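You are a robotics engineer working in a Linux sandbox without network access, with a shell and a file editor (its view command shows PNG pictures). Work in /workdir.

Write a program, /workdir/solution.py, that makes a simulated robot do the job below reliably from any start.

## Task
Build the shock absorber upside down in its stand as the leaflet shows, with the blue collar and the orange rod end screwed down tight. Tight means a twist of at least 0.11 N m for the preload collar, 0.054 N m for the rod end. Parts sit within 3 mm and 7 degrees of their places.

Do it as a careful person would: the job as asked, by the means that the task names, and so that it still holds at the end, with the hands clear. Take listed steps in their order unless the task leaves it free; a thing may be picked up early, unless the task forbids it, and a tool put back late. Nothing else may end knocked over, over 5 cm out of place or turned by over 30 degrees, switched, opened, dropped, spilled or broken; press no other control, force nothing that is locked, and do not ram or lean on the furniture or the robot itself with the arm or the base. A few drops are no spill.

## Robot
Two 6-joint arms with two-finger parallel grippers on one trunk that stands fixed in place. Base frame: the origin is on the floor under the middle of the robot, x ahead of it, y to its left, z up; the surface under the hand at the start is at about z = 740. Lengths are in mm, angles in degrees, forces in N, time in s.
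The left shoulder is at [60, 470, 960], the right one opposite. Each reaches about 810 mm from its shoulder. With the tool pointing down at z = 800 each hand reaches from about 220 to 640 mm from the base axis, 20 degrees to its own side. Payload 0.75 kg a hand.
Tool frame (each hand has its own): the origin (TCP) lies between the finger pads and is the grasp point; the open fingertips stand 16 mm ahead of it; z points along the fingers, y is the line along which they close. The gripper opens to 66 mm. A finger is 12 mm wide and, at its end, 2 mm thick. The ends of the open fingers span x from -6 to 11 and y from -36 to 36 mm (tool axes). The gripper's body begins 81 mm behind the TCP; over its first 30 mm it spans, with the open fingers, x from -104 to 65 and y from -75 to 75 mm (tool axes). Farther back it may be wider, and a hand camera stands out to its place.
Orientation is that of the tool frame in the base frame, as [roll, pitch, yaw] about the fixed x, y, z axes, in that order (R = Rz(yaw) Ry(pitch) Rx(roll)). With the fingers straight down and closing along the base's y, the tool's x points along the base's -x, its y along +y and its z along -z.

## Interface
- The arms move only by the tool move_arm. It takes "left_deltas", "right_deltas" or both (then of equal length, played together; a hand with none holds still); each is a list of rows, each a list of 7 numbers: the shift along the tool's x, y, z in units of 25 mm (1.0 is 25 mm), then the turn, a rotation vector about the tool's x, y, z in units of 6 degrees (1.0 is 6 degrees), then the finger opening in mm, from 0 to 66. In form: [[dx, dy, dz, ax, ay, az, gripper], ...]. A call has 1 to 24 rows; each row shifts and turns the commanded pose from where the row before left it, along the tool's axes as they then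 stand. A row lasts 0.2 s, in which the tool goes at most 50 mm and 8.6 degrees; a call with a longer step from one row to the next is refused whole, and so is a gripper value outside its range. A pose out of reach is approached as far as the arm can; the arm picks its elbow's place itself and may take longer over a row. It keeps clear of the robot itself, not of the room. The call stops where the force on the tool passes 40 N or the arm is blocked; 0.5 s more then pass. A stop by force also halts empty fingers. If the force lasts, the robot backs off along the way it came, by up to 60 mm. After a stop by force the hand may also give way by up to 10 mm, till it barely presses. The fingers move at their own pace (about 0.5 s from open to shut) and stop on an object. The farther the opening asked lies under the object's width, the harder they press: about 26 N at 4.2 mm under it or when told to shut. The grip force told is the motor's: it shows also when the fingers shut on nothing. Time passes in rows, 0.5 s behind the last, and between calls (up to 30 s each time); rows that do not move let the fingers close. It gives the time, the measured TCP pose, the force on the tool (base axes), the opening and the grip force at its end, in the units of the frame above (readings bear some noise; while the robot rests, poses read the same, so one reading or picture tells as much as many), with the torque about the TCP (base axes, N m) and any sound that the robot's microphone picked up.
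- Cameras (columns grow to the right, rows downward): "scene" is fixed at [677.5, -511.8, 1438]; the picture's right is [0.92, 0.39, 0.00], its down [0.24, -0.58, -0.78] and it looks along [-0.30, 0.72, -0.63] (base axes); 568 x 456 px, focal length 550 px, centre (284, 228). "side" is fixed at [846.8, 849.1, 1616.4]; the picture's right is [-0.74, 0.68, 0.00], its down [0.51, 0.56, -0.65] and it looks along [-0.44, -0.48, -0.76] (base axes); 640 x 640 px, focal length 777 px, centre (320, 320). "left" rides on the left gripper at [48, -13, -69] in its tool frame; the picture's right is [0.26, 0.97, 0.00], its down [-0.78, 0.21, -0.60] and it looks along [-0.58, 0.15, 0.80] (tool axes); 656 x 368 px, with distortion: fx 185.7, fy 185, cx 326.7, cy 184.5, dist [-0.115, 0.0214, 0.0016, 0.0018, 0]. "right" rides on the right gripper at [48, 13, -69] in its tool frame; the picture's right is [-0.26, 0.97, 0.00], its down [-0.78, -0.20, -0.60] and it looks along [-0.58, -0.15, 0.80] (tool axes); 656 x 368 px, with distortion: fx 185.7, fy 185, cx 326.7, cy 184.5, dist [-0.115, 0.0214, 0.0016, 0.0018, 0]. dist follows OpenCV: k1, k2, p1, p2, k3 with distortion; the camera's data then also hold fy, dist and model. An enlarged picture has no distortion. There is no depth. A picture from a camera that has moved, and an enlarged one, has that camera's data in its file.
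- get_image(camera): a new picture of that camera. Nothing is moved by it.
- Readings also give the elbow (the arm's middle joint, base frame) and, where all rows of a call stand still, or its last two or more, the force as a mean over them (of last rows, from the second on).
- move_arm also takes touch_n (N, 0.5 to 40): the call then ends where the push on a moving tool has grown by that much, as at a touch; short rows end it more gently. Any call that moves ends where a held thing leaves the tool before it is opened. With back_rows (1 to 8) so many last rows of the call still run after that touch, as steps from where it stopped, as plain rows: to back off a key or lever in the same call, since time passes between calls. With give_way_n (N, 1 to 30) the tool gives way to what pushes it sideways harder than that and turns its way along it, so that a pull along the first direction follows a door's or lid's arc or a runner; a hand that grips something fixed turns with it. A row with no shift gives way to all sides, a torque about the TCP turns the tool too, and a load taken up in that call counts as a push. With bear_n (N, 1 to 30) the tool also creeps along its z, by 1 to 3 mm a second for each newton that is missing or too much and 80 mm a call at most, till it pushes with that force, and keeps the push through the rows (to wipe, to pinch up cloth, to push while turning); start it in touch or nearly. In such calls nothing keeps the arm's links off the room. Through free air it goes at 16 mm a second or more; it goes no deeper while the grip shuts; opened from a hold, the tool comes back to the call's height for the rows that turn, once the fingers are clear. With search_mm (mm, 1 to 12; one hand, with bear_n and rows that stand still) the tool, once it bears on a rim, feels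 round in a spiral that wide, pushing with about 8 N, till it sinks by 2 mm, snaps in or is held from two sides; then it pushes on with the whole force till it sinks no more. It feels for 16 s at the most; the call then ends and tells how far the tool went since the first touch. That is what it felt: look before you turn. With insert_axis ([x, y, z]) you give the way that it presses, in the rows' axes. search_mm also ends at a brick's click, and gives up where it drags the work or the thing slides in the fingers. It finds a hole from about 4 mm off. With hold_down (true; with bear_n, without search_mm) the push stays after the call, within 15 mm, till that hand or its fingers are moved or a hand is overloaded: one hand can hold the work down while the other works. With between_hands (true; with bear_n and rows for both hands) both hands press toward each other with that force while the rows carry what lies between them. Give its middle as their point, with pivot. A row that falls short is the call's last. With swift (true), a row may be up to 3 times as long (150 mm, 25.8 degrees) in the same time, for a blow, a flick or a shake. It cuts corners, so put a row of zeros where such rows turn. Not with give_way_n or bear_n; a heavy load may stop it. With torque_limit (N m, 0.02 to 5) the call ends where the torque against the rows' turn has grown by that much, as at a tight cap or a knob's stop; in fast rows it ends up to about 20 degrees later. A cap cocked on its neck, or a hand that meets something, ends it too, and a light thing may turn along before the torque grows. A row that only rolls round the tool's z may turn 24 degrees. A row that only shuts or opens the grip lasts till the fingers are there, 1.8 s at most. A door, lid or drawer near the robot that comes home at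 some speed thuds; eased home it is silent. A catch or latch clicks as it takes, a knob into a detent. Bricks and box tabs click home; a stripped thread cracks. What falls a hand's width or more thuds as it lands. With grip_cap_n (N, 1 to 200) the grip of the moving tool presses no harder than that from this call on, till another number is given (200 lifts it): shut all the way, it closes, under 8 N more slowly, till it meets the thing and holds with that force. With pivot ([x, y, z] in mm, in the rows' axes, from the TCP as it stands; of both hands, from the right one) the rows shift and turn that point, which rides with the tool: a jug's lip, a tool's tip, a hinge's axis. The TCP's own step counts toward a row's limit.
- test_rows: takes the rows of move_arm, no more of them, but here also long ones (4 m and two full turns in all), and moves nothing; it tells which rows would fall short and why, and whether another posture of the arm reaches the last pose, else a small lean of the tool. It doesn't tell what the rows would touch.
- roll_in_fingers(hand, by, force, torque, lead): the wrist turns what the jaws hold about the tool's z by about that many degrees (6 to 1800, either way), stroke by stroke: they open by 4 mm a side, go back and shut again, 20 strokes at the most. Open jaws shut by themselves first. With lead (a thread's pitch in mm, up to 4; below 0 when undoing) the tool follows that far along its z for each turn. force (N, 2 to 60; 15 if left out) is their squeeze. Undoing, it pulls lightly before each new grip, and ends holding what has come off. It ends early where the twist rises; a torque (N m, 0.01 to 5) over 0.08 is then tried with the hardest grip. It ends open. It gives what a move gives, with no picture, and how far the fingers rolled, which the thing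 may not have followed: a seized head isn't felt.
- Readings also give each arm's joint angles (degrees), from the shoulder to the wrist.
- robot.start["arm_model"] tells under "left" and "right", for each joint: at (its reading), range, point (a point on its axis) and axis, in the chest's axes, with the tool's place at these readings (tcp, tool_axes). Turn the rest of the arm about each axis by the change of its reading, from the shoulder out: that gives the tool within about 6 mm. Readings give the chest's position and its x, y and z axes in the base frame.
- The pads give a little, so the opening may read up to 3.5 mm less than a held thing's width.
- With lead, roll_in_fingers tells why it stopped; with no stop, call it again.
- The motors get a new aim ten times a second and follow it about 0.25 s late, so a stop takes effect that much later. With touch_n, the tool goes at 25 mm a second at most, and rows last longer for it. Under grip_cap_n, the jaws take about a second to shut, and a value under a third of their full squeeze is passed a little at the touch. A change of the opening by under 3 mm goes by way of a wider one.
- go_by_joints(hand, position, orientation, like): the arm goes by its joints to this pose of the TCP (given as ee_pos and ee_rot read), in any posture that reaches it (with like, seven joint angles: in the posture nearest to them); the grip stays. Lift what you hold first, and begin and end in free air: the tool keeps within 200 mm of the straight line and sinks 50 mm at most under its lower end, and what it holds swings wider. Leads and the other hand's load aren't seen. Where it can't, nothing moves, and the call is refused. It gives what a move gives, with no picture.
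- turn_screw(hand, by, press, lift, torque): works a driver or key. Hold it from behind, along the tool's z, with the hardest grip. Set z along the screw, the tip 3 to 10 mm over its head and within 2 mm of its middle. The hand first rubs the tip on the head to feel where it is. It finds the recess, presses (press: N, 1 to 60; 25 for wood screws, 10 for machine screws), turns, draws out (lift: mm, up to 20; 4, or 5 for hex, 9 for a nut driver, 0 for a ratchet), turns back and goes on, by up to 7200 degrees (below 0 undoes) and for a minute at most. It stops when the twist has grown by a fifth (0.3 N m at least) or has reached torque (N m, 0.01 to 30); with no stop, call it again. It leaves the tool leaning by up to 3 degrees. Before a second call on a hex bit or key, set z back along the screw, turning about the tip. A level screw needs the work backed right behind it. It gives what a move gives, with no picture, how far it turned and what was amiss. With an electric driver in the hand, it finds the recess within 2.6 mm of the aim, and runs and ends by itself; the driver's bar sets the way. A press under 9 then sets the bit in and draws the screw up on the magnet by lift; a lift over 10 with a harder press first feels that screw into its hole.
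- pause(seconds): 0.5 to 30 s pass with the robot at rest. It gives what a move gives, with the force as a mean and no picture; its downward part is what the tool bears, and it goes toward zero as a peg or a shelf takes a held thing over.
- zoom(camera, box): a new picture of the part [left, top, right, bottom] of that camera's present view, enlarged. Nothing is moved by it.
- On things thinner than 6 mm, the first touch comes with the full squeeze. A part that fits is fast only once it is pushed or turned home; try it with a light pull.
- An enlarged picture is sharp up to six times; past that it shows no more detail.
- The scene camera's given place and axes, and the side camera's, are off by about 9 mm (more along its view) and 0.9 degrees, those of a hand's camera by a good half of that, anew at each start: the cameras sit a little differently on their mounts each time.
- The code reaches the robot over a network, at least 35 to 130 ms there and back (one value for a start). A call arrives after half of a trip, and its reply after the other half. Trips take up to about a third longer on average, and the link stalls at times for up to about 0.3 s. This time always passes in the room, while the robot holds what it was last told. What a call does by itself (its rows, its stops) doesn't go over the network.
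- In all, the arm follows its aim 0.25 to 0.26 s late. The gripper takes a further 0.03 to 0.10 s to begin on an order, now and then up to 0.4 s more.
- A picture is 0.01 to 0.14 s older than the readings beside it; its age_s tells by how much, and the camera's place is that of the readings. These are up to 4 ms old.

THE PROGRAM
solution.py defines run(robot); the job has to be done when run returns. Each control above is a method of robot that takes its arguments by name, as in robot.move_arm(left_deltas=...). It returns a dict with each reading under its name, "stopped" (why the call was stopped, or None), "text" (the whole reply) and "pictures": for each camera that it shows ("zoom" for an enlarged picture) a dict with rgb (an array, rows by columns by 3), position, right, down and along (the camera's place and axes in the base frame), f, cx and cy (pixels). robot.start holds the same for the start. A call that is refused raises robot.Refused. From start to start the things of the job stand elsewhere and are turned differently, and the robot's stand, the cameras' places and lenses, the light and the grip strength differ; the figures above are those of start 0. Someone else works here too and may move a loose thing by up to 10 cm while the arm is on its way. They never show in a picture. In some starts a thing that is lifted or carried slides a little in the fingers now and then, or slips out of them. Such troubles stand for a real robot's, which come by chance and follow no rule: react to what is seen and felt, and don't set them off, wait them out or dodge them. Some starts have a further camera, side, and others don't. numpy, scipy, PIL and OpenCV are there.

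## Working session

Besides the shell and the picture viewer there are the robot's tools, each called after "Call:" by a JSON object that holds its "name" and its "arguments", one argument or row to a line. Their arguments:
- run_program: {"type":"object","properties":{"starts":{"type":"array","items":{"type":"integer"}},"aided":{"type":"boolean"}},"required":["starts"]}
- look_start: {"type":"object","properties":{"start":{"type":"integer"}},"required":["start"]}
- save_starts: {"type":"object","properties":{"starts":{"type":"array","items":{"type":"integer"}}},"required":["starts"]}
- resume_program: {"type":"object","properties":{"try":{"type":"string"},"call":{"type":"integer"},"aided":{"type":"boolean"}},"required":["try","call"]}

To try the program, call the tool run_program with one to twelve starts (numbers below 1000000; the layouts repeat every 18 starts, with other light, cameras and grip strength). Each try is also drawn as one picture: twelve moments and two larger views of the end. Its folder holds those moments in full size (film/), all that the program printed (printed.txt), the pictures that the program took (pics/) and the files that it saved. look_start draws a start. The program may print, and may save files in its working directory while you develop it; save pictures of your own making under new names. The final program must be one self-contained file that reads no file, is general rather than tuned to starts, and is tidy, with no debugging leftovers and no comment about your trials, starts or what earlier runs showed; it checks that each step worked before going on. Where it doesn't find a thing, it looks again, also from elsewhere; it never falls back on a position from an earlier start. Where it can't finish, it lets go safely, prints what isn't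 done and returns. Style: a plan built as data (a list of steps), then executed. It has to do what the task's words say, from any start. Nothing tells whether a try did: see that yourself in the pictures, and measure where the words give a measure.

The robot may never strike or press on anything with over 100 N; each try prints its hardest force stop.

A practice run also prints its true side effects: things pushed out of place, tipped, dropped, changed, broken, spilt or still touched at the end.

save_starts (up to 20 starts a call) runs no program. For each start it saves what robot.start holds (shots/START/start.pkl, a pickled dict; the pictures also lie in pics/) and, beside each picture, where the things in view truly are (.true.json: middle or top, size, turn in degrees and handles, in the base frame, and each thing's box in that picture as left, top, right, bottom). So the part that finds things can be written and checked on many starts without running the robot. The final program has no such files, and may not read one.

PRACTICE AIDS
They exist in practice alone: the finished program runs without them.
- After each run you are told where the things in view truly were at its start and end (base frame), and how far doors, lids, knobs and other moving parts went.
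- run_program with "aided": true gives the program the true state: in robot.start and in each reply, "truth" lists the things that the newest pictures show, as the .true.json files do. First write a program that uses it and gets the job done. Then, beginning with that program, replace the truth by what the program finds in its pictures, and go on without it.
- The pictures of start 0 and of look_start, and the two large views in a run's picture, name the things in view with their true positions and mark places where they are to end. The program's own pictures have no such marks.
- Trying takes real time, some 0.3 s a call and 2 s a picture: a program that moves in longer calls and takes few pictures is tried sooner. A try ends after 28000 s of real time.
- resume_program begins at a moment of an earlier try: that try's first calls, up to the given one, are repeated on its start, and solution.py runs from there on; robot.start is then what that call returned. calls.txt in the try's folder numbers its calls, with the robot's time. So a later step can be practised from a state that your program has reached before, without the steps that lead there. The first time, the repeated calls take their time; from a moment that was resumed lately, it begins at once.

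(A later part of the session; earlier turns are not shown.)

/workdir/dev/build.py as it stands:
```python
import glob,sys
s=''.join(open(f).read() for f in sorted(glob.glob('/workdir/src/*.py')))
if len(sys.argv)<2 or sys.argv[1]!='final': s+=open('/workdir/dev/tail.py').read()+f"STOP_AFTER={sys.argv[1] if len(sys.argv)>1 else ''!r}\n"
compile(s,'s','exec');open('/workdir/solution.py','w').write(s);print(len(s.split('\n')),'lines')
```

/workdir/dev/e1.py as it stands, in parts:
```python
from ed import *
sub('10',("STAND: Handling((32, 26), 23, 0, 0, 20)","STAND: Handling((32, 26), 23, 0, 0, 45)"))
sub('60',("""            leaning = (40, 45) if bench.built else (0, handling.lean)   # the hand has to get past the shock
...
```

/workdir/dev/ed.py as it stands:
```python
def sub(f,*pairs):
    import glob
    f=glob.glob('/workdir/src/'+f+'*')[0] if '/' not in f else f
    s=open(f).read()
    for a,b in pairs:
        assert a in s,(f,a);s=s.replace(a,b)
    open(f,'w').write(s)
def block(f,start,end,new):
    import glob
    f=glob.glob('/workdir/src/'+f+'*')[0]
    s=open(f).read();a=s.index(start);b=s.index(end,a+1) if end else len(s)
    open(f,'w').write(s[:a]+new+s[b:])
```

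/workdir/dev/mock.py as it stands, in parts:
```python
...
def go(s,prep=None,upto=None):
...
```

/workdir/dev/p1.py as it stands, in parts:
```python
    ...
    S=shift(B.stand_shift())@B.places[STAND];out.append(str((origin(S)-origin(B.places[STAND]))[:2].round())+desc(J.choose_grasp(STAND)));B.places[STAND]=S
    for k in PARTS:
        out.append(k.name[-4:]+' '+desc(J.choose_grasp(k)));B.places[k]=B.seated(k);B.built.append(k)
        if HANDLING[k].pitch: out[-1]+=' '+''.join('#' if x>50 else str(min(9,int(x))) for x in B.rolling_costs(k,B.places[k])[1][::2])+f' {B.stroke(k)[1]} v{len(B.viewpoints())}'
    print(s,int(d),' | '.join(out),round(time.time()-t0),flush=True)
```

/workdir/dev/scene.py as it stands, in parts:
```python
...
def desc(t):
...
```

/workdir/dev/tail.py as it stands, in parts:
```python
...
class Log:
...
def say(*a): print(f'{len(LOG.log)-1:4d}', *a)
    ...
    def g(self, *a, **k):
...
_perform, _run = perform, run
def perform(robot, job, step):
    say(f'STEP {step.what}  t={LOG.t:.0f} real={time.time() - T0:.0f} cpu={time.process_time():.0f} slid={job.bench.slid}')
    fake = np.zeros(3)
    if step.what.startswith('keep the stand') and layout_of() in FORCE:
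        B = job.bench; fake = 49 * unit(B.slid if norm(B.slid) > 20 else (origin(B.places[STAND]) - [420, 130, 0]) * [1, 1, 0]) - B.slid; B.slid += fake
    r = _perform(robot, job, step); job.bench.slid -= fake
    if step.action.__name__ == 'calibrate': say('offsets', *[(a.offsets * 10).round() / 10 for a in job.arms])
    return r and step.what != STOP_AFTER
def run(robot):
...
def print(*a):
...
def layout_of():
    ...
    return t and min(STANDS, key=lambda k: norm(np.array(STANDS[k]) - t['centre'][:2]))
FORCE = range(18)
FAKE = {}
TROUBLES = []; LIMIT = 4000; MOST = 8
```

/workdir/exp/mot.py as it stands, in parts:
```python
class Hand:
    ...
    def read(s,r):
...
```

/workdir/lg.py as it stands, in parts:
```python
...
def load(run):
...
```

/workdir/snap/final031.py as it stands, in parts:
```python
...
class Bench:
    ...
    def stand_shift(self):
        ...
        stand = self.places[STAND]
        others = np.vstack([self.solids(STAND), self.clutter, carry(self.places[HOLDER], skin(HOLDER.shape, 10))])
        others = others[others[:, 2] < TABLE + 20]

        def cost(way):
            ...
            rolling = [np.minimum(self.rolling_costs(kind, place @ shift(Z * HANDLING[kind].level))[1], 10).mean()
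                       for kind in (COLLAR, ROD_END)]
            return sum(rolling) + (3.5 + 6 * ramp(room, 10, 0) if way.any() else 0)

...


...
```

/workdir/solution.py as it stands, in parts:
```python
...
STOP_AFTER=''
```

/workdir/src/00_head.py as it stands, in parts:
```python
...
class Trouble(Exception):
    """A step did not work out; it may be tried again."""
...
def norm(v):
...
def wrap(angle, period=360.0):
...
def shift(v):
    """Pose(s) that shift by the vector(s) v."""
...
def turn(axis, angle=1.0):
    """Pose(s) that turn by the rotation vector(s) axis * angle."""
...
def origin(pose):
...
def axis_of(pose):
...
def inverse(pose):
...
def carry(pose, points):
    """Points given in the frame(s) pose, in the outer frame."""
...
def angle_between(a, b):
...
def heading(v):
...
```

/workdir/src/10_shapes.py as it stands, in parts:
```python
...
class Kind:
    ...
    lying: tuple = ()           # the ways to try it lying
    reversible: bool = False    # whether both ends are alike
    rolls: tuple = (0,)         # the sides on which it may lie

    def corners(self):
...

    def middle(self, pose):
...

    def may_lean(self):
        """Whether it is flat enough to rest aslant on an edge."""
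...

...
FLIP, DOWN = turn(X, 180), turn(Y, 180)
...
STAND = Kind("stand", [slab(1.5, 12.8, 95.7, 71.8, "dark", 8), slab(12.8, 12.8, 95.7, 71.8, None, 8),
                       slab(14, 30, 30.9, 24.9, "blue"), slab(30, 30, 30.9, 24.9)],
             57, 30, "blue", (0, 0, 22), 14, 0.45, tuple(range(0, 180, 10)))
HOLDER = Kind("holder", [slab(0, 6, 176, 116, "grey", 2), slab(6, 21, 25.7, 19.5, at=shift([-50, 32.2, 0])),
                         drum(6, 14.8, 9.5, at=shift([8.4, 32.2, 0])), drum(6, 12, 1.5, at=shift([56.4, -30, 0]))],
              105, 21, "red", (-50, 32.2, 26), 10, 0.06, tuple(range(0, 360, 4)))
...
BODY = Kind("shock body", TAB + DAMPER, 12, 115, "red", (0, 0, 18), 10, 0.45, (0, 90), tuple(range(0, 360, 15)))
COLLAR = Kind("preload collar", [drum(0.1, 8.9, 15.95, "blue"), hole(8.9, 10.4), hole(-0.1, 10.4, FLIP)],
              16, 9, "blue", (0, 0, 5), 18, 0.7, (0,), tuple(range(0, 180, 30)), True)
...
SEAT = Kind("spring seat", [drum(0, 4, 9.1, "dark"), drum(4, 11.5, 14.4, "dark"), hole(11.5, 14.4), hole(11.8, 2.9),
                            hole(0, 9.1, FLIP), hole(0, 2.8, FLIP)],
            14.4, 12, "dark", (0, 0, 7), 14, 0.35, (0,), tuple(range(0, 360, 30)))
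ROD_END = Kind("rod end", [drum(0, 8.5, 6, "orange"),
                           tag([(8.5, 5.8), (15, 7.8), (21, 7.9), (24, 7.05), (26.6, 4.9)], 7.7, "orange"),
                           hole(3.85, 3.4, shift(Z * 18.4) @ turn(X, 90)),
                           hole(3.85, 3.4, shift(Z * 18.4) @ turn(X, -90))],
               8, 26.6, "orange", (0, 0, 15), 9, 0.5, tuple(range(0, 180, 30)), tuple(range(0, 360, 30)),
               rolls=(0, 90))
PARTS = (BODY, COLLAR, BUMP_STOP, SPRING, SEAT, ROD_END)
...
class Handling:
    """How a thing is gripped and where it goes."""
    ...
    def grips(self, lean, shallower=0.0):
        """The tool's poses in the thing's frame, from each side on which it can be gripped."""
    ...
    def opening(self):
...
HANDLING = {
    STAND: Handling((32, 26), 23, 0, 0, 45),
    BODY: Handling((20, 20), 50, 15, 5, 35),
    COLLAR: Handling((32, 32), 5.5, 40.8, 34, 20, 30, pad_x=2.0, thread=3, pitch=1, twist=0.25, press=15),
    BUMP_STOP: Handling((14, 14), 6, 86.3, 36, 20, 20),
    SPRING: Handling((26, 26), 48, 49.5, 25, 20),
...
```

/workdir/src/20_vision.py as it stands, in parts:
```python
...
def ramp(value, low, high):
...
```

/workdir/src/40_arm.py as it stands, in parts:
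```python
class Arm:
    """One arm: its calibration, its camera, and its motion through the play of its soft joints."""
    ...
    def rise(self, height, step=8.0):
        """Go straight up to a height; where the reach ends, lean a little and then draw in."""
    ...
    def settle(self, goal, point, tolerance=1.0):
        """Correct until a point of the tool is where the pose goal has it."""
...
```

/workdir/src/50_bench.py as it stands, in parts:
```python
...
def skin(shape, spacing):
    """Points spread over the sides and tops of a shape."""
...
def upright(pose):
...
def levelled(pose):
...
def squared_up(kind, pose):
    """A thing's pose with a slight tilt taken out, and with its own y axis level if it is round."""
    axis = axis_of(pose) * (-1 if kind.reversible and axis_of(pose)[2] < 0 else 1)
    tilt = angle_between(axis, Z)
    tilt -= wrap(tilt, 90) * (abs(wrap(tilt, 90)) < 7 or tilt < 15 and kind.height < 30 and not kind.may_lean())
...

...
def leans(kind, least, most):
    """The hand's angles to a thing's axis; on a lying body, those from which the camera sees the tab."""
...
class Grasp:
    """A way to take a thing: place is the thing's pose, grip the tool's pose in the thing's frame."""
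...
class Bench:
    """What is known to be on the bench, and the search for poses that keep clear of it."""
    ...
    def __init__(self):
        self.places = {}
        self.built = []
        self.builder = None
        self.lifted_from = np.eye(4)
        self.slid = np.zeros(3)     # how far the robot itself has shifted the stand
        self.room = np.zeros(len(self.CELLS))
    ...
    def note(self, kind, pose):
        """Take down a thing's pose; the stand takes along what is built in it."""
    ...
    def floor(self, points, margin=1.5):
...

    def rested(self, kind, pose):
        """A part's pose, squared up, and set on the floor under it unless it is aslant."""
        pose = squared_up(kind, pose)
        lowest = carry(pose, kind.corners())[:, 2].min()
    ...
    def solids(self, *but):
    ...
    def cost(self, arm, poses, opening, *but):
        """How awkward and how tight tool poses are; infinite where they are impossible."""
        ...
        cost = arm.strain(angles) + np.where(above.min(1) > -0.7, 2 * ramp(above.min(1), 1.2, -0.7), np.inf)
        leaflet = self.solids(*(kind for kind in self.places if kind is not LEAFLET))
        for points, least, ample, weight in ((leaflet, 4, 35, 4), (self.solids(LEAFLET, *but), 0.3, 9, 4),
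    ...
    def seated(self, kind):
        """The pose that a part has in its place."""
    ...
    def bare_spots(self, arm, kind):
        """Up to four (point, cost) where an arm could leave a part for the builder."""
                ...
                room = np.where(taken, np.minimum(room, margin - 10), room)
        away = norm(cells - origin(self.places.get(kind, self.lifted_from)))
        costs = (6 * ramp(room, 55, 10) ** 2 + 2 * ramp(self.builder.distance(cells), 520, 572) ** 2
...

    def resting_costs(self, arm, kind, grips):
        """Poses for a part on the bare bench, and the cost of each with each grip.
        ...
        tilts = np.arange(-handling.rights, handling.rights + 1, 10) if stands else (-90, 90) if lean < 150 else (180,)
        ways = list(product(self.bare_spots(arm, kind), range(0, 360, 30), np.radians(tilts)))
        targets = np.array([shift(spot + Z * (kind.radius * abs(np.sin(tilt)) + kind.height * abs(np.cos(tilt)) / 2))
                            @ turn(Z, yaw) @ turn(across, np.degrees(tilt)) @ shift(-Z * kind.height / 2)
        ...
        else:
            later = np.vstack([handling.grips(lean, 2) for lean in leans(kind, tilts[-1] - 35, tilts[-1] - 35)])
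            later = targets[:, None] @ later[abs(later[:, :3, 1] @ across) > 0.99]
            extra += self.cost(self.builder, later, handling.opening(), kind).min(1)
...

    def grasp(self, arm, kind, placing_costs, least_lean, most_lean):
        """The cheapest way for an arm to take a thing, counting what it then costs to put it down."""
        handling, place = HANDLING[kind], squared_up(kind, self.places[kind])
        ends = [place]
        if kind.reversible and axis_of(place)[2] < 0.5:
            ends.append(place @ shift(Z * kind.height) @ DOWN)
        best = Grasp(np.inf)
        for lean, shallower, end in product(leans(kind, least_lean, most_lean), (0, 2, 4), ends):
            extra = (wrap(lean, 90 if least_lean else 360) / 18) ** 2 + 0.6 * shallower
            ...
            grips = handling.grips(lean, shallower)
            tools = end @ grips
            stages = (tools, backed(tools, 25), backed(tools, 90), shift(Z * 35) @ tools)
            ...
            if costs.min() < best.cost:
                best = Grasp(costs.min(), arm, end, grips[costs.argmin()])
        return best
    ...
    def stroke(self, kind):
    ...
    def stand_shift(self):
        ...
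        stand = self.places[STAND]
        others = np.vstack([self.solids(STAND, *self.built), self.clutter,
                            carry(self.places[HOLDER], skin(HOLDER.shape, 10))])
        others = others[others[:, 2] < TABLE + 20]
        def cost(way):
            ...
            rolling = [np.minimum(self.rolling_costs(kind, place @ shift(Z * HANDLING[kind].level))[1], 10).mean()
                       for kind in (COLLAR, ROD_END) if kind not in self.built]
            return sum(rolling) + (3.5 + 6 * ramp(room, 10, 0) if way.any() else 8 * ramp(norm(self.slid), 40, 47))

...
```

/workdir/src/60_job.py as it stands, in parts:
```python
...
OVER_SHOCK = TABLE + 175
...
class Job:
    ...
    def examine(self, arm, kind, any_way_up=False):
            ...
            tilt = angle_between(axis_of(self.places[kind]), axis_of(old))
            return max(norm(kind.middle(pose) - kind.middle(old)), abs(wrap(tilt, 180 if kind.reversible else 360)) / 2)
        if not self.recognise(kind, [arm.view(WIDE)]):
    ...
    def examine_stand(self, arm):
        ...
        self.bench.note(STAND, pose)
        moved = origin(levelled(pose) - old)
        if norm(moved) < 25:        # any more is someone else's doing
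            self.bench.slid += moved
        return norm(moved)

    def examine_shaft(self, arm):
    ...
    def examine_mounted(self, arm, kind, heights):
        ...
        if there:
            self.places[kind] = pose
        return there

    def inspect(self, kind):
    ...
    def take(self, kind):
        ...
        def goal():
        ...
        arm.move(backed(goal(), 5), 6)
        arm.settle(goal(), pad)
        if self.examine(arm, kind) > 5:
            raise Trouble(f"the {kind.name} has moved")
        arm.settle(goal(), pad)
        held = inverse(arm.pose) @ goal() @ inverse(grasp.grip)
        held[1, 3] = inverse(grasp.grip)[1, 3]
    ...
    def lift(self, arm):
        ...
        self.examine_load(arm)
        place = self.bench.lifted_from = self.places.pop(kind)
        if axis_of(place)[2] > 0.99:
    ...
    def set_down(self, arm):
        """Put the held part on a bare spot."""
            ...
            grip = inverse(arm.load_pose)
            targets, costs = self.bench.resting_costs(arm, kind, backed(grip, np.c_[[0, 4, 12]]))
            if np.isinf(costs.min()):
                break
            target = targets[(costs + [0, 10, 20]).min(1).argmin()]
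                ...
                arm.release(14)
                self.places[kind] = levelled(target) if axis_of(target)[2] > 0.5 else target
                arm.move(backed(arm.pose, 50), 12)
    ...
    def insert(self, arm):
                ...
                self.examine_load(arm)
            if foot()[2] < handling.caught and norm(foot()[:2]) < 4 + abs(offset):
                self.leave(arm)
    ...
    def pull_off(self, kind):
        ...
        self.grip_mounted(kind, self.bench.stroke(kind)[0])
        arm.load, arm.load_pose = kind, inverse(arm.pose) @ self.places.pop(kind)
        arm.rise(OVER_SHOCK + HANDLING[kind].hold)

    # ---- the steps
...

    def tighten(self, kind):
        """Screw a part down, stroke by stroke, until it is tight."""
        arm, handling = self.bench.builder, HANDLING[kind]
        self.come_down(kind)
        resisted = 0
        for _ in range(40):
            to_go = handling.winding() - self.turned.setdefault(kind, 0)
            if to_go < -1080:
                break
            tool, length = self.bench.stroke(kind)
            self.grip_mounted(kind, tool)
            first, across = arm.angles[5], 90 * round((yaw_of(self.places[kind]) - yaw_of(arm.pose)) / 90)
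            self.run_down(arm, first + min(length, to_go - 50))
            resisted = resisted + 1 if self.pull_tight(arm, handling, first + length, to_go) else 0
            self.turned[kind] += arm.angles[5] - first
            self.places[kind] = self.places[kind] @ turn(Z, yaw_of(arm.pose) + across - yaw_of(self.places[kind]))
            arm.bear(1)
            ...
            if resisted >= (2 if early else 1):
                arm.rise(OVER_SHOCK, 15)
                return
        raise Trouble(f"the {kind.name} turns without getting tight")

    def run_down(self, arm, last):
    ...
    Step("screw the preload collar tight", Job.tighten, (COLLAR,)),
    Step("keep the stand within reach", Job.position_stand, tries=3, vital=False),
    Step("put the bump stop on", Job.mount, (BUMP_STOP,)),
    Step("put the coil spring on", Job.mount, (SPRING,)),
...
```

View /workdir/v/a.jpg

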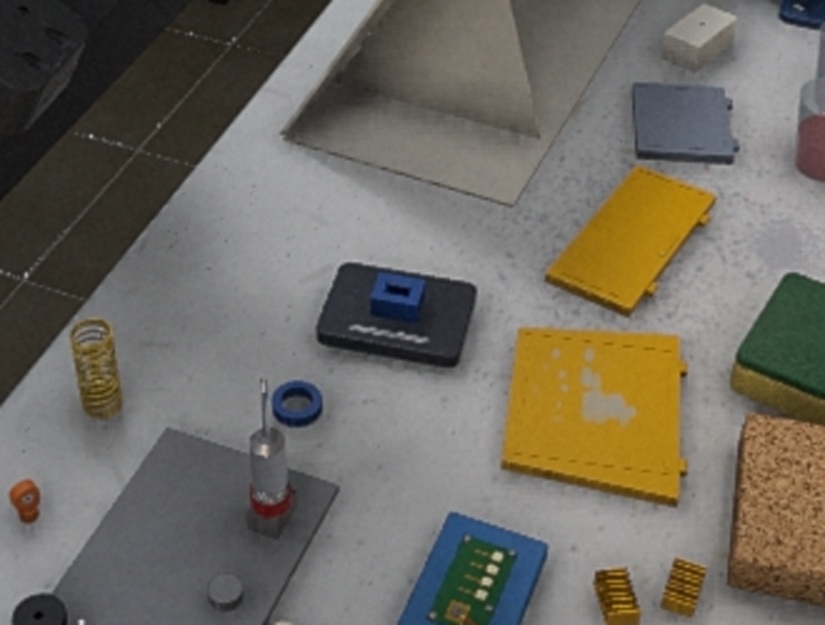

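```bash
cd /workdir/dev; export OMP_NUM_THREADS=1 OPENBLAS_NUM_THREADS=1; cat > e34.py <<'E'
from ed import *
sub('10',("STAND: Handling((32, 26), 23, 0, 0, 45)","STAND: Handling((32, 26), 23, 0, 0, 20)"),
("# whether both ends are alike","# whether both ends look alike"),
("""    def may_lean(self):""","""    def overturned(self, pose):
        return pose @ shift(Z * self.height) @ DOWN

    def may_lean(self):"""))
sub('50',("""    axis = axis_of(pose) * (-1 if kind.reversible and axis_of(pose)[2] < 0 else 1)
""","""    axis = axis_of(pose)
"""),
("""        self.places = {}
""","""        self.places = {}
        self.last_places = {}       # kept while a thing is held or lost
"""),
("""        self.lifted_from = np.eye(4)
""",""),
("""        self.places[kind] = pose

    def blinds""","""        self.places[kind] = self.last_places[kind] = pose

    def blinds"""),
("""    def rested(self, kind, pose):
        \"\"\"A part's pose, squared up, and set on the floor under it unless it is aslant.\"\"\"
""","""    def likely_axis(self, kind, pose):
        \"\"\"Which way a part whose ends look alike points: as it last did, else up, else away from where it stood.\"\"\"
        holder = self.places.get(HOLDER, np.eye(4))
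        last = self.last_places.get(kind, holder)
        lies, lay = (abs(axis_of(each)[2]) < 0.5 for each in (pose, last))
        if lies == lay:
            return axis_of(last)
        way = (kind.middle(pose) - origin(last)) * [1, 1, 0]
        return Z if lay else way if 8 < norm(way) < 60 else kind.middle(pose) - origin(holder)

    def rested(self, kind, pose):
        \"\"\"A part's pose, squared up, and set on the floor under it unless it is aslant.\"\"\"
        if kind.reversible and axis_of(pose) @ self.likely_axis(kind, pose) < 0:
            pose = kind.overturned(pose)
"""),
("""        leaflet = self.solids(""","""        cost += sum(1.5 * ((placed[..., 2] - self.floor(placed, margin)).min(1) < -1) for margin in (4, 7))
        leaflet = self.solids("""),
("origin(self.places.get(kind, self.lifted_from))","origin(self.last_places[kind])"),
("""        ends = [place]
        if kind.reversible and axis_of(place)[2] < 0.5:
            ends.append(place @ shift(Z * kind.height) @ DOWN)
""",""),
("for lean, shallower, end in product(leans(kind, least_lean, most_lean), (0, 2, 4), ends):","for lean, shallower in product(leans(kind, least_lean, most_lean), (0, 2, 4)):"),
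("tools = end @ grips","tools = place @ grips"),
("Grasp(costs.min(), arm, end, grips","Grasp(costs.min(), arm, place, grips"),
("""        others = np.vstack([self.solids(STAND, *self.built), self.clutter,
                            carry(self.places[HOLDER], skin(HOLDER.shape, 10))])""","""        others = np.vstack([self.solids(STAND), self.clutter, carry(self.places[HOLDER], skin(HOLDER.shape, 10))])"""),
("for kind in (COLLAR, ROD_END) if kind not in self.built]","for kind in (COLLAR, ROD_END)]"),
("if way.any() else 8 * ramp(norm(self.slid), 40, 47))","if way.any() else 0)"),
("# how far the robot itself has shifted the stand","# how far the stand has been drawn"),
)
sub('60',("""        moved = origin(levelled(pose) - old)
        if norm(moved) < 25:        # any more is someone else's doing
            self.bench.slid += moved
        return norm(moved)
""","""        return norm(origin(levelled(pose) - old))
"""),
("abs(wrap(tilt, 180 if kind.reversible else 360)) / 2)","tilt / 2)"),
("place = self.bench.lifted_from = self.places.pop(kind)","place = self.places.pop(kind)"),
("self.places[kind] = levelled(target) if axis_of(target)[2] > 0.5 else target","self.bench.note(kind, levelled(target) if axis_of(target)[2] > 0.5 else target)"),
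("""        arm.settle(goal(), pad)
        held =""","""        arm.settle(goal(), pad)
        if carry(arm.pose - goal(), pad)[2] > 3.5 and len(arm.snags) < 2:
            arm.snags.append(arm.pose)
            raise Trouble(f"the fingers do not get down to the {kind.name}")
        held ="""),
("norm(foot()[:2]) < 4 + abs(offset):","norm(foot()[:2]) < (4 if kind is BODY else 5.5) + abs(offset):"),
("""\"\"\"Take a part that has stuck too high off the shock again.\"\"\"""","""\"\"\"Take a part that does not sit right off the shock again.\"\"\""""),
("""    def tighten(self, kind):
        \"\"\"Screw a part down, stroke by stroke, until it is tight.\"\"\"
""","""    def tighten(self, kind):
        \"\"\"Screw a part tight. If its thread does not take, put it on anew, with the other face up if both look alike.\"\"\"
        arm = self.bench.builder
        if kind not in self.bench.built:
            self.mount(kind)
        if not self.screw_down(kind):
            self.pull_off(kind)
            self.bench.built.remove(kind)
            if kind.reversible:
                arm.load_pose = kind.overturned(arm.load_pose)
            self.set_down(arm)
            raise Trouble(f"the {kind.name} turns without getting tight")

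    def screw_down(self, kind):
        \"\"\"Turn a part on the shock, stroke by stroke. Gives whether it became tight.\"\"\"
"""),
("""                arm.rise(OVER_SHOCK, 15)
                return
        raise Trouble(f"the {kind.name} turns without getting tight")
""","""                arm.rise(OVER_SHOCK, 15)
                return True
        return False
"""),
("""    Step("keep the stand within reach", Job.position_stand, tries=3, vital=False),
""",""),
)
E
python e34.py; grep -n "def carry" -A4 ../src/00_head.py; cat scene.py; cat lint.py | head -30
```

```text
76:def carry(pose, points):
77-    """Points given in the frame(s) pose, in the outer frame."""
78-    points = np.asarray(points, float)
79-    if points.ndim == 1:
80-        return pose[..., :3, :3] @ points + origin(pose)
from lib import *
import tr
st=loadrun('023_start54')[0][2];st['pictures']={c:dict(p,rgb=cv2.imdecode(p['rgb'],1)) for c,p in st['pictures'].items()}
class R:
    start=st
    def get_image(s,camera): return st
LF={0:(343,601,-89),1:(421,516,-89),2:(442,505,-90),10:(393,585,-89),13:(400,423,-86)}
KN={STAND:'shock stand',HOLDER:'shock parts holder',LEAFLET:'leaflet'};KN.update({k:k.name for k in PARTS})
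def desc(t):
    if not np.isfinite(t.cost): return 'inf'
    return f"{t.arm.hand[0]}{'' if t.direct else 'R'}{t.cost:.1f}(l{angle_between(axis_of(t.grip),-Z):.0f})"
def scene(s):
    T=tr.truth(s);B=Bench();A=[Arm(R(),h) for h in ('left','right')]
    for k,n in KN.items():
        t=T.get(n)
        if t is None and k is LEAFLET and s in LF: t=dict(centre=[*LF[s][:2],873],yaw=LF[s][2],tilt=0)
        if t is None: continue
        Rm=turn(Z,t['yaw'])
        if t['tilt']>80: Rm=turn(Z,{1:15,8:90,11:85}[s])@turn(Y,90)
        B.places[k]=shift(np.array(t['centre'])+.3*Z)@Rm@shift(-Z*k.height/2)
    pts=[];room=np.minimum(B.CELLS[:,0]-min(t['centre'][0] for t in T.values())+30,100)
    for n,t in T.items():
        if n not in KN.values() and 'size' in t:
            l=carry(inverse(shift(t['centre'])@turn(Z,t['yaw'])),B.CELLS)[:,:2];d=norm(np.maximum(abs(l)-np.array(t['size'][:2])/2,0));room=np.minimum(room,d);c=B.CELLS[d==0][::3];pts+=[c+12*Z]+([c+42*Z] if t['size'][2]>20 else [])
    B.clutter=np.vstack(pts+[np.zeros((0,3))]);B.room=room;out=[];t0=time.time();B.builder=A[0];J=Job(R());J.bench=B;J.places=B.places;J.arms=A
    d=A[0].distance(origin(B.places[STAND]))
    if HOLDER not in B.places: B.places[HOLDER]=levelled(B.places[BODY]@shift([50,-32,0]))
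    return J,B,A
import ast,builtins,sys,re
src=open('/workdir/solution.py').read().split('# ======================= development')[0]
t=ast.parse(src)
names={n.id for n in ast.walk(t) if isinstance(n,ast.Name) and isinstance(n.ctx,ast.Store)}|{a.arg for n in ast.walk(t) if isinstance(n,ast.arguments) for a in n.args+n.kwonlyargs+[x for x in (n.vararg,n.kwarg) if x]}
defs={n.name for n in ast.walk(t) if isinstance(n,(ast.FunctionDef,ast.ClassDef))}|{n.name for n in ast.walk(t) if isinstance(n,ast.ExceptHandler)}
imps={(a.asname or a.name) for n in ast.walk(t) if isinstance(n,(ast.Import,ast.ImportFrom)) for a in n.names}
import symtable
def walk(st,top):
    for s in st.get_symbols():
        if s.is_global() and s.is_referenced() and s.get_name() not in top and not hasattr(builtins,s.get_name()): print('undefined',s.get_name(),'in',st.get_name())
        if st.get_type()=='function' and s.is_local() and not s.is_referenced() and s.get_name() not in ('_','self') and not any(s.get_name() in c.get_identifiers() for c in st.get_children()) and st.get_name()!='lambda': print('unused',s.get_name(),'in',st.get_name())
    for c in st.get_children(): walk(c,top)
st=symtable.symtable(src,'s','exec');top={s.get_name() for s in st.get_symbols() if s.is_assigned() or s.is_imported() or s.is_namespace()};walk(st,top)
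for n in (defs|top)-{None}:
    if len(re.findall(r'\b'+n+r'\b',src))<2 and n not in('run','__init__'): print('never used',n)
for i,l in enumerate(src.split('\n')):
    if len(l)>120: print('long',i+1,len(l))
attrs={n.attr for n in ast.walk(t) if isinstance(n,ast.Attribute) and isinstance(n.ctx,ast.Store)}|defs|names
for n in ast.walk(t):
    if isinstance(n,ast.Attribute) and isinstance(n.value,(ast.Name,ast.Attribute)) and (getattr(n.value,'id',None) or n.value.attr) in('self','arm','bench','kind','handling','view','grasp','linkage') and n.attr not in attrs: print('attr?',n.attr,n.lineno)
```

```bash
cd /workdir/dev; export OMP_NUM_THREADS=1 OPENBLAS_NUM_THREADS=1; cat > e35.py <<'E'
from ed import *
sub('50',("8 < norm(way) < 60","8 < norm(way) < 70"))
sub('60',("""            self.bench.built.remove(kind)
""",""),
("""inverse(arm.pose) @ self.places.pop(kind)
""","""inverse(arm.pose) @ self.places.pop(kind)
        self.bench.built = [part for part in self.bench.built if part is not kind]
"""),
("Screw a part tight. If its thread does not take, put it on anew, with the other face up if both look alike.","Screw a part tight. If its thread does not take, put it on anew, overturned if its ends look alike."))
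E
python e35.py; python - <<'E'
s=open('scene.py').read()
s=s.replace("    return J,B,A","""    for k in PARTS:
        if k in B.places: B.note(k,B.rested(k,B.places[k]) if not upright(B.places[k]) else B.places[k])
    return J,B,A""").replace("{1:15,8:90,11:85}","{1:-8,8:88,11:85}")
open('scene.py','w').write(s)
s=open('tail.py').read()
a=s.index("    fake = np.zeros(3)\n");b=s.index("    if step.action.__name__ == 'calibrate'")
s=s[:a]+"""    if step.what == 'put the preload collar on' and layout_of() in FORCE:
        job.bench.note(COLLAR, COLLAR.overturned(job.places[COLLAR])); say('   !! FAKE FLIP')
    r = _perform(robot, job, step)
"""+s[b:]
s=s.replace("FORCE = range(18)","FORCE = ()")
open('tail.py','w').write(s)
E
cat > d9.py <<'E'
from mock import *
_c=Job.take
def tk(s,k): g=_c(s,k);SEQ.append(desc(g)+str(origin(g.place)[:2].round())) if k is KK else 0;return g
Job.take=tk
for s,k in eval(sys.argv[1]):
    SEQ=[];KK=k
    def prep(J,B):
        for p in PARTS[:PARTS.index(k)]: B.places[p]=B.seated(p);B.built.append(p)
        if k is COLLAR: B.note(k,k.overturned(B.places[k]))
        print('  axis',axis_of(B.places[k]).round(2))
    PLAN[:]=[Step('up',Job.raise_hands),Step(k.name,Job.mount,(k,))]
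    go(s,prep);print('   ',k.name,*SEQ,flush=True)
E
python build.py; python lint.py; (python d9.py "[(1,SPRING),(11,SPRING),(8,BUMP_STOP),(0,COLLAR),(1,COLLAR),(5,COLLAR)]" > /tmp/a.txt 2>&1 &  python d9.py "[(s,COLLAR) for s in (6,7,9,12,15,16)]" > /tmp/b.txt 2>&1; wait); cat /tmp/a.txt /tmp/b.txt
```

```text
2035 lines
unused length in rectangle
unused width in rectangle
unused z in rectangle
unused arc in rectangle
unused gap in fingers
unused .0 in genexpr
unused pixels in boldness
unused .0 in genexpr
unused .0 in genexpr
unused .0 in genexpr
unused now in residuals
unused allowed in spot
unused .0 in genexpr
unused .0 in genexpr
unused .0 in genexpr
unused offsets in residuals
unused landmark in residuals
unused .0 in genexpr
unused .0 in genexpr
unused .0 in genexpr
unused kind in leans
unused .0 in genexpr
unused but in blinds
unused .0 in genexpr
unused but in solids
unused .0 in genexpr
unused .0 in genexpr
unused arm in mounting_costs
unused .0 in genexpr
unused .0 in genexpr
unused .0 in genexpr
unused robot in __init__
unused wanted in survey
unused .0 in genexpr
unused .0 in genexpr
unused middle in examine
unused .0 in genexpr
unused .0 in genexpr
unused .0 in genexpr
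  axis [-0.99  0.14  0.  ]
1 ok calls 58 rows 469 cpu 16 detours []
    coil spring lR21.2(l50)[403. -21.] l1.1(l15)[355. 130.]
  axis [0.09 1.   0.  ]
11 ok calls 57 rows 440 cpu 10 detours [90]
    coil spring lR30.5(l60)[488. -32.] l0.3(l5)[410.  35.]
  axis [0.03 1.   0.  ]
8 ok calls 76 rows 664 cpu 50 detours []
    bump stop lR12.0(l90)[452.  28.] rR21.3(l45)[370. 135.] l0.5(l0)[335.  14.]
  axis [-0.  0. -1.]
preload collar: the preload collar cannot be set down as it is held
preload collar: the preload collar cannot be set down as it is held
0 FAILED preload collar
    preload collar lR32.3(l140)[299. 150.]
  axis [-0.  0. -1.]
1 ok calls 78 rows 657 cpu 38 detours [82, 145]
    preload collar lR26.9(l140)[326.   4.] lR23.5(l50)[347. 102.] l2.5(l10)[345. 164.]
  axis [-0. -0. -1.]
5 ok calls 97 rows 774 cpu 60 detours [88]
    preload collar rR29.7(l140)[ 500. -139.] lR10.5(l90)[346. 104.] lR30.2(l60)[358. 159.] l2.4(l10)[394. 164.]
  axis [-0.  0. -1.]
6 ok calls 77 rows 575 cpu 32 detours [82]
    preload collar lR23.4(l140)[308.  38.] lR31.9(l60)[319.  81.] l2.1(l10)[315. 134.]
  axis [ 0.  0. -1.]
7 ok calls 100 rows 771 cpu 59 detours [96]
    preload collar lR12.5(l180)[438. 129.] lR21.5(l140)[350. 215.] lR18.5(l40)[343. 251.] l2.1(l10)[390. 315.]
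  axis [ 0.  0. -1.]
preload collar: the preload collar cannot be set down as it is held
preload collar: the preload collar cannot be set down as it is held
9 FAILED preload collar
    preload collar rR27.3(l170)[ 478. -154.]
  axis [ 0. -0. -1.]
12 ok calls 82 rows 677 cpu 36 detours [83, 74]
    preload collar rR29.8(l140)[362. 112.] lR20.5(l40)[347.   7.] l2.0(l10)[340. 185.]
  axis [-0.  0. -1.]
15 ok calls 80 rows 646 cpu 29 detours [81, 94]
    preload collar lR24.8(l140)[302.  -8.] lR17.8(l40)[322. 197.] l1.9(l10)[340. 230.]
  axis [ 0.  0. -1.]
16 ok calls 121 rows 1006 cpu 79 detours [85, 117, 97, 103]
    preload collar rR20.6(l160)[ 491. -285.] lR13.1(l175)[335.  65.] lR20.0(l140)[385. 230.] lR17.9(l40)[363. 263.] l1.9(l10)[400. 260.]
```

```bash
cd /workdir/dev; export OMP_NUM_THREADS=1 OPENBLAS_NUM_THREADS=1; cat > d10.py <<'E'
from mock import *
_rc=Bench.resting_costs
def rc(s,arm,kind,grips):
    r=_rc(s,arm,kind,grips)
    if len(grips)==3: print('rest',arm.hand,angle_between(axis_of(grips[0]),-Z).round(1),r[1].min(0),[(p.round(),round(c,1)) for p,c in s.bare_spots(arm,kind)])
    return r
Bench.resting_costs=rc
_l=Arm.lower
def lw(s,p,line,h,*a): r=_l(s,p,line,h,*a);print('lower',r,h,carry(s.pose,p));return r
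Arm.lower=lw
exec(open('d9.py').read().split('\n',1)[1])
E
python d10.py "[(0,COLLAR),(9,COLLAR)]" | cut -c1-250
```

```text
  axis [-0.  0. -1.]
rest left 140.0 [inf inf inf] [(array([440., 170., 740.]), np.float64(0.8)), (array([335., 135., 740.]), np.float64(0.9)), (array([455., 220., 740.]), np.float64(1.2)), (array([470., 130., 740.]), np.float64(1.6))]
preload collar: the preload collar cannot be set down as it is held
rest left 140.0 [inf inf inf] [(array([440., 170., 740.]), np.float64(0.8)), (array([335., 135., 740.]), np.float64(0.9)), (array([455., 220., 740.]), np.float64(1.2)), (array([470., 130., 740.]), np.float64(1.6))]
preload collar: the preload collar cannot be set down as it is held
0 FAILED preload collar
    preload collar lR32.3(l140)[299. 150.]
  axis [ 0.  0. -1.]
rest right 170.0 [inf inf inf] [(array([395.,  60., 740.]), np.float64(3.2)), (array([385., 125., 740.]), np.float64(4.7)), (array([410., 170., 740.]), np.float64(5.7)), (array([370., 200., 740.]), np.float64(7.3))]
preload collar: the preload collar cannot be set down as it is held
rest right 170.0 [inf inf inf] [(array([395.,  60., 740.]), np.float64(3.2)), (array([385., 125., 740.]), np.float64(4.7)), (array([410., 170., 740.]), np.float64(5.7)), (array([370., 200., 740.]), np.float64(7.3))]
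preload collar: the preload collar cannot be set down as it is held
9 FAILED preload collar
    preload collar rR27.3(l170)[ 478. -154.]
```

```bash
cd /workdir/dev; export OMP_NUM_THREADS=1 OPENBLAS_NUM_THREADS=1; cat > e36.py <<'E'
from ed import *
sub('50',("def resting_costs(self, arm, kind, grips):","def resting_costs(self, arm, kind, grips, yaw_step=30):"),
("""        ways = list(product(self.bare_spots(arm, kind), range(0, 360, 30), np.radians(tilts)))
""","""        yaws = np.arange(0, 360, yaw_step) - heading(across)
        ways = list(product(self.bare_spots(arm, kind), yaws, np.radians(tilts)))
"""),
("""    def grasp(self, arm, kind,""","""    def unloading_costs(self, arm):
        \"\"\"Poses for the held part on the bare bench, just as it hangs from an upright hand, and their costs.\"\"\"
        hangs = max(18, carry(arm.load_pose, arm.load.corners())[:, 2].max())
        tools = np.vstack([shift(spot + Z * hangs) @ turn(Z, np.arange(0, 360, 30)) @ DOWN
                           for spot, _ in self.bare_spots(arm, arm.load)])
        return tools @ arm.load_pose, self.cost(arm, tools[:, None], HANDLING[arm.load].opening(), arm.load)

    def grasp(self, arm, kind,"""))
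sub('60',("""np.c_[[0, 4, 12]]))
            if np.isinf(costs.min()):
""","""np.c_[[0, 4, 12]]), 15)
            if np.isinf(costs.min()):
                targets, costs = self.bench.unloading_costs(arm)
            if np.isinf(costs.min()):
"""))
E
python e36.py; python build.py;  (python d9.py "[(s,COLLAR) for s in (0,2,4,13)]" > /tmp/a.txt 2>&1 &  python d9.py "[(s,COLLAR) for s in (9,8,14,17)]" > /tmp/b.txt 2>&1; wait); cat /tmp/a.txt /tmp/b.txt | grep -v axis; cat > d11.py <<'E'
from mock import *
_rc=Bench.resting_costs
def rc(s,arm,kind,grips,*a):
    r=_rc(s,arm,kind,grips,*a)
    if len(grips)==3 and not N: r[1][:]=np.inf;N.append(1)
    return r
N=[]
Bench.resting_costs=rc
exec(open('d9.py').read().split('\n',1)[1])
E
python d11.py "[(1,SPRING)]"
```

```text
2045 lines
0 ok calls 79 rows 679 cpu 32 detours [111, 80]
    preload collar lR32.3(l140)[299. 150.] lR32.0(l60)[331. 137.] l1.9(l10)[309. 164.]
2 ok calls 136 rows 1022 cpu 104 detours [76]
    preload collar rR23.1(l160)[534. -58.] lR13.7(l180)[380.  60.] lR13.7(l180)[385. 175.] lR31.1(l140)[390. 135.] lR29.2(l60)[386.  94.] l2.2(l10)[384. 174.]
4 ok calls 115 rows 887 cpu 78 detours [82, 77]
    preload collar lR18.0(l160)[529.  40.] lR14.7(l180)[305.  40.] lR35.3(l140)[300.  75.] lR28.6(l55)[336.  44.] l2.0(l10)[302.  70.]
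13 ok calls 101 rows 816 cpu 68 detours [86, 143]
    preload collar rR37.9(l140)[ 322. -131.] lR25.4(l90)[385.  -4.] lR41.0(l55)[340. 100.] l3.8(l15)[463. 114.]
9 ok calls 105 rows 932 cpu 58 detours [82, 78]
    preload collar rR27.3(l170)[ 478. -154.] lR31.5(l140)[395.  60.] lR26.6(l55)[366. 200.] l2.3(l5)[395. 174.]
8 ok calls 80 rows 654 cpu 36 detours [81]
    preload collar rR24.4(l140)[ 468. -276.] lR21.8(l50)[341. 104.] l2.1(l10)[345. 184.]
preload collar: no hand can get at the preload collar
14 ok calls 27 rows 244 cpu 36 detours []
    preload collar rR25.0(l175)[ 251. -195.]
17 ok calls 79 rows 616 cpu 36 detours [82]
    preload collar lR27.7(l140)[232. -50.] lR26.5(l55)[361. 134.] l2.0(l10)[320. 134.]
  axis [-0.99  0.14  0.  ]
1 ok calls 55 rows 401 cpu 12 detours []
    coil spring lR21.2(l50)[403. -21.] l0.8(l15)[362.   1.]
```

```bash
cd /workdir/dev; export OMP_NUM_THREADS=1 OPENBLAS_NUM_THREADS=1; cat > e37.py <<'E'
from ed import *
sub('50',("""            later = np.vstack([handling.grips(lean, 2) for lean in leans(kind, tilts[-1] - 35, tilts[-1] - 35)])
""","""            next_lean = 55 if lean < 150 else 140
            later = np.vstack([handling.grips(each, 2) for each in leans(kind, next_lean, next_lean)])
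"""))
E
python e37.py; python - <<'E'
s=open('tail.py').read()
s=s.replace("""    r = _perform(robot, job, step)
""","""    if step.what == 'put the spring seat on' and layout_of() in FORCE2:
        object.__setattr__(SEAT, 'reversible', True); job.bench.note(SEAT, SEAT.overturned(job.places[SEAT])); say('   !! FAKE FLIP')
    r = _perform(robot, job, step)
""")
s=s.replace("return r and step.what != STOP_AFTER","return r and step.what != STOP_AFTER and not (layout_of() in FORCE and step.what.startswith('screw the pre'))")
s=s.replace("FORCE = ()","""_sd = Job.set_down
def sd_(s, arm):
    k = arm.load; _sd(s, arm)
    if k is SEAT and SEAT.reversible and upright(s.places[SEAT]): object.__setattr__(SEAT, 'reversible', False); say('   !! FAKE OVER')
Job.set_down = sd_
FORCE = (6, 12, 15); FORCE2 = (7, 9)""").replace("LIMIT = 4000","LIMIT = 4500")
open('tail.py','w').write(s)
E
python build.py; python lint.py | grep -v unused; (python d9.py "[(2,COLLAR),(14,COLLAR),(16,COLLAR)]" > /tmp/a.txt 2>&1 &  python mock.py "(7,13,14,8)" > /tmp/b.txt 2>&1; wait); cat /tmp/a.txt /tmp/b.txt | grep -v axis
```

```text
2053 lines
2 ok calls 134 rows 1010 cpu 101 detours [76]
    preload collar rR23.8(l160)[534. -58.] lR14.0(l180)[380.  60.] lR14.2(l180)[385. 175.] lR31.1(l140)[390. 135.] lR29.2(l60)[386.  94.] l2.2(l10)[384. 174.]
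14 ok calls 100 rows 831 cpu 47 detours [76]
    preload collar rR30.5(l175)[ 251. -195.] rR35.7(l140)[370.   0.] rR37.6(l60)[319.  -7.] l3.7(l15)[277. -40.]
16 ok calls 123 rows 996 cpu 73 detours [85, 117, 96, 103]
    preload collar rR21.0(l160)[ 491. -285.] lR13.3(l175)[335.  65.] lR20.0(l140)[385. 230.] lR17.9(l40)[363. 263.] l1.9(l10)[400. 260.]
7 ok calls 284 rows 1748 cpu 41 detours []
13 ok calls 350 rows 2557 cpu 85 detours [115]
14 ok calls 378 rows 2695 cpu 72 detours []
8 ok calls 399 rows 2802 cpu 93 detours []
```

```bash
cd /workdir; mkdir -p snap/src034 && cp src/* snap/src034/
```

```text
(no output)
```

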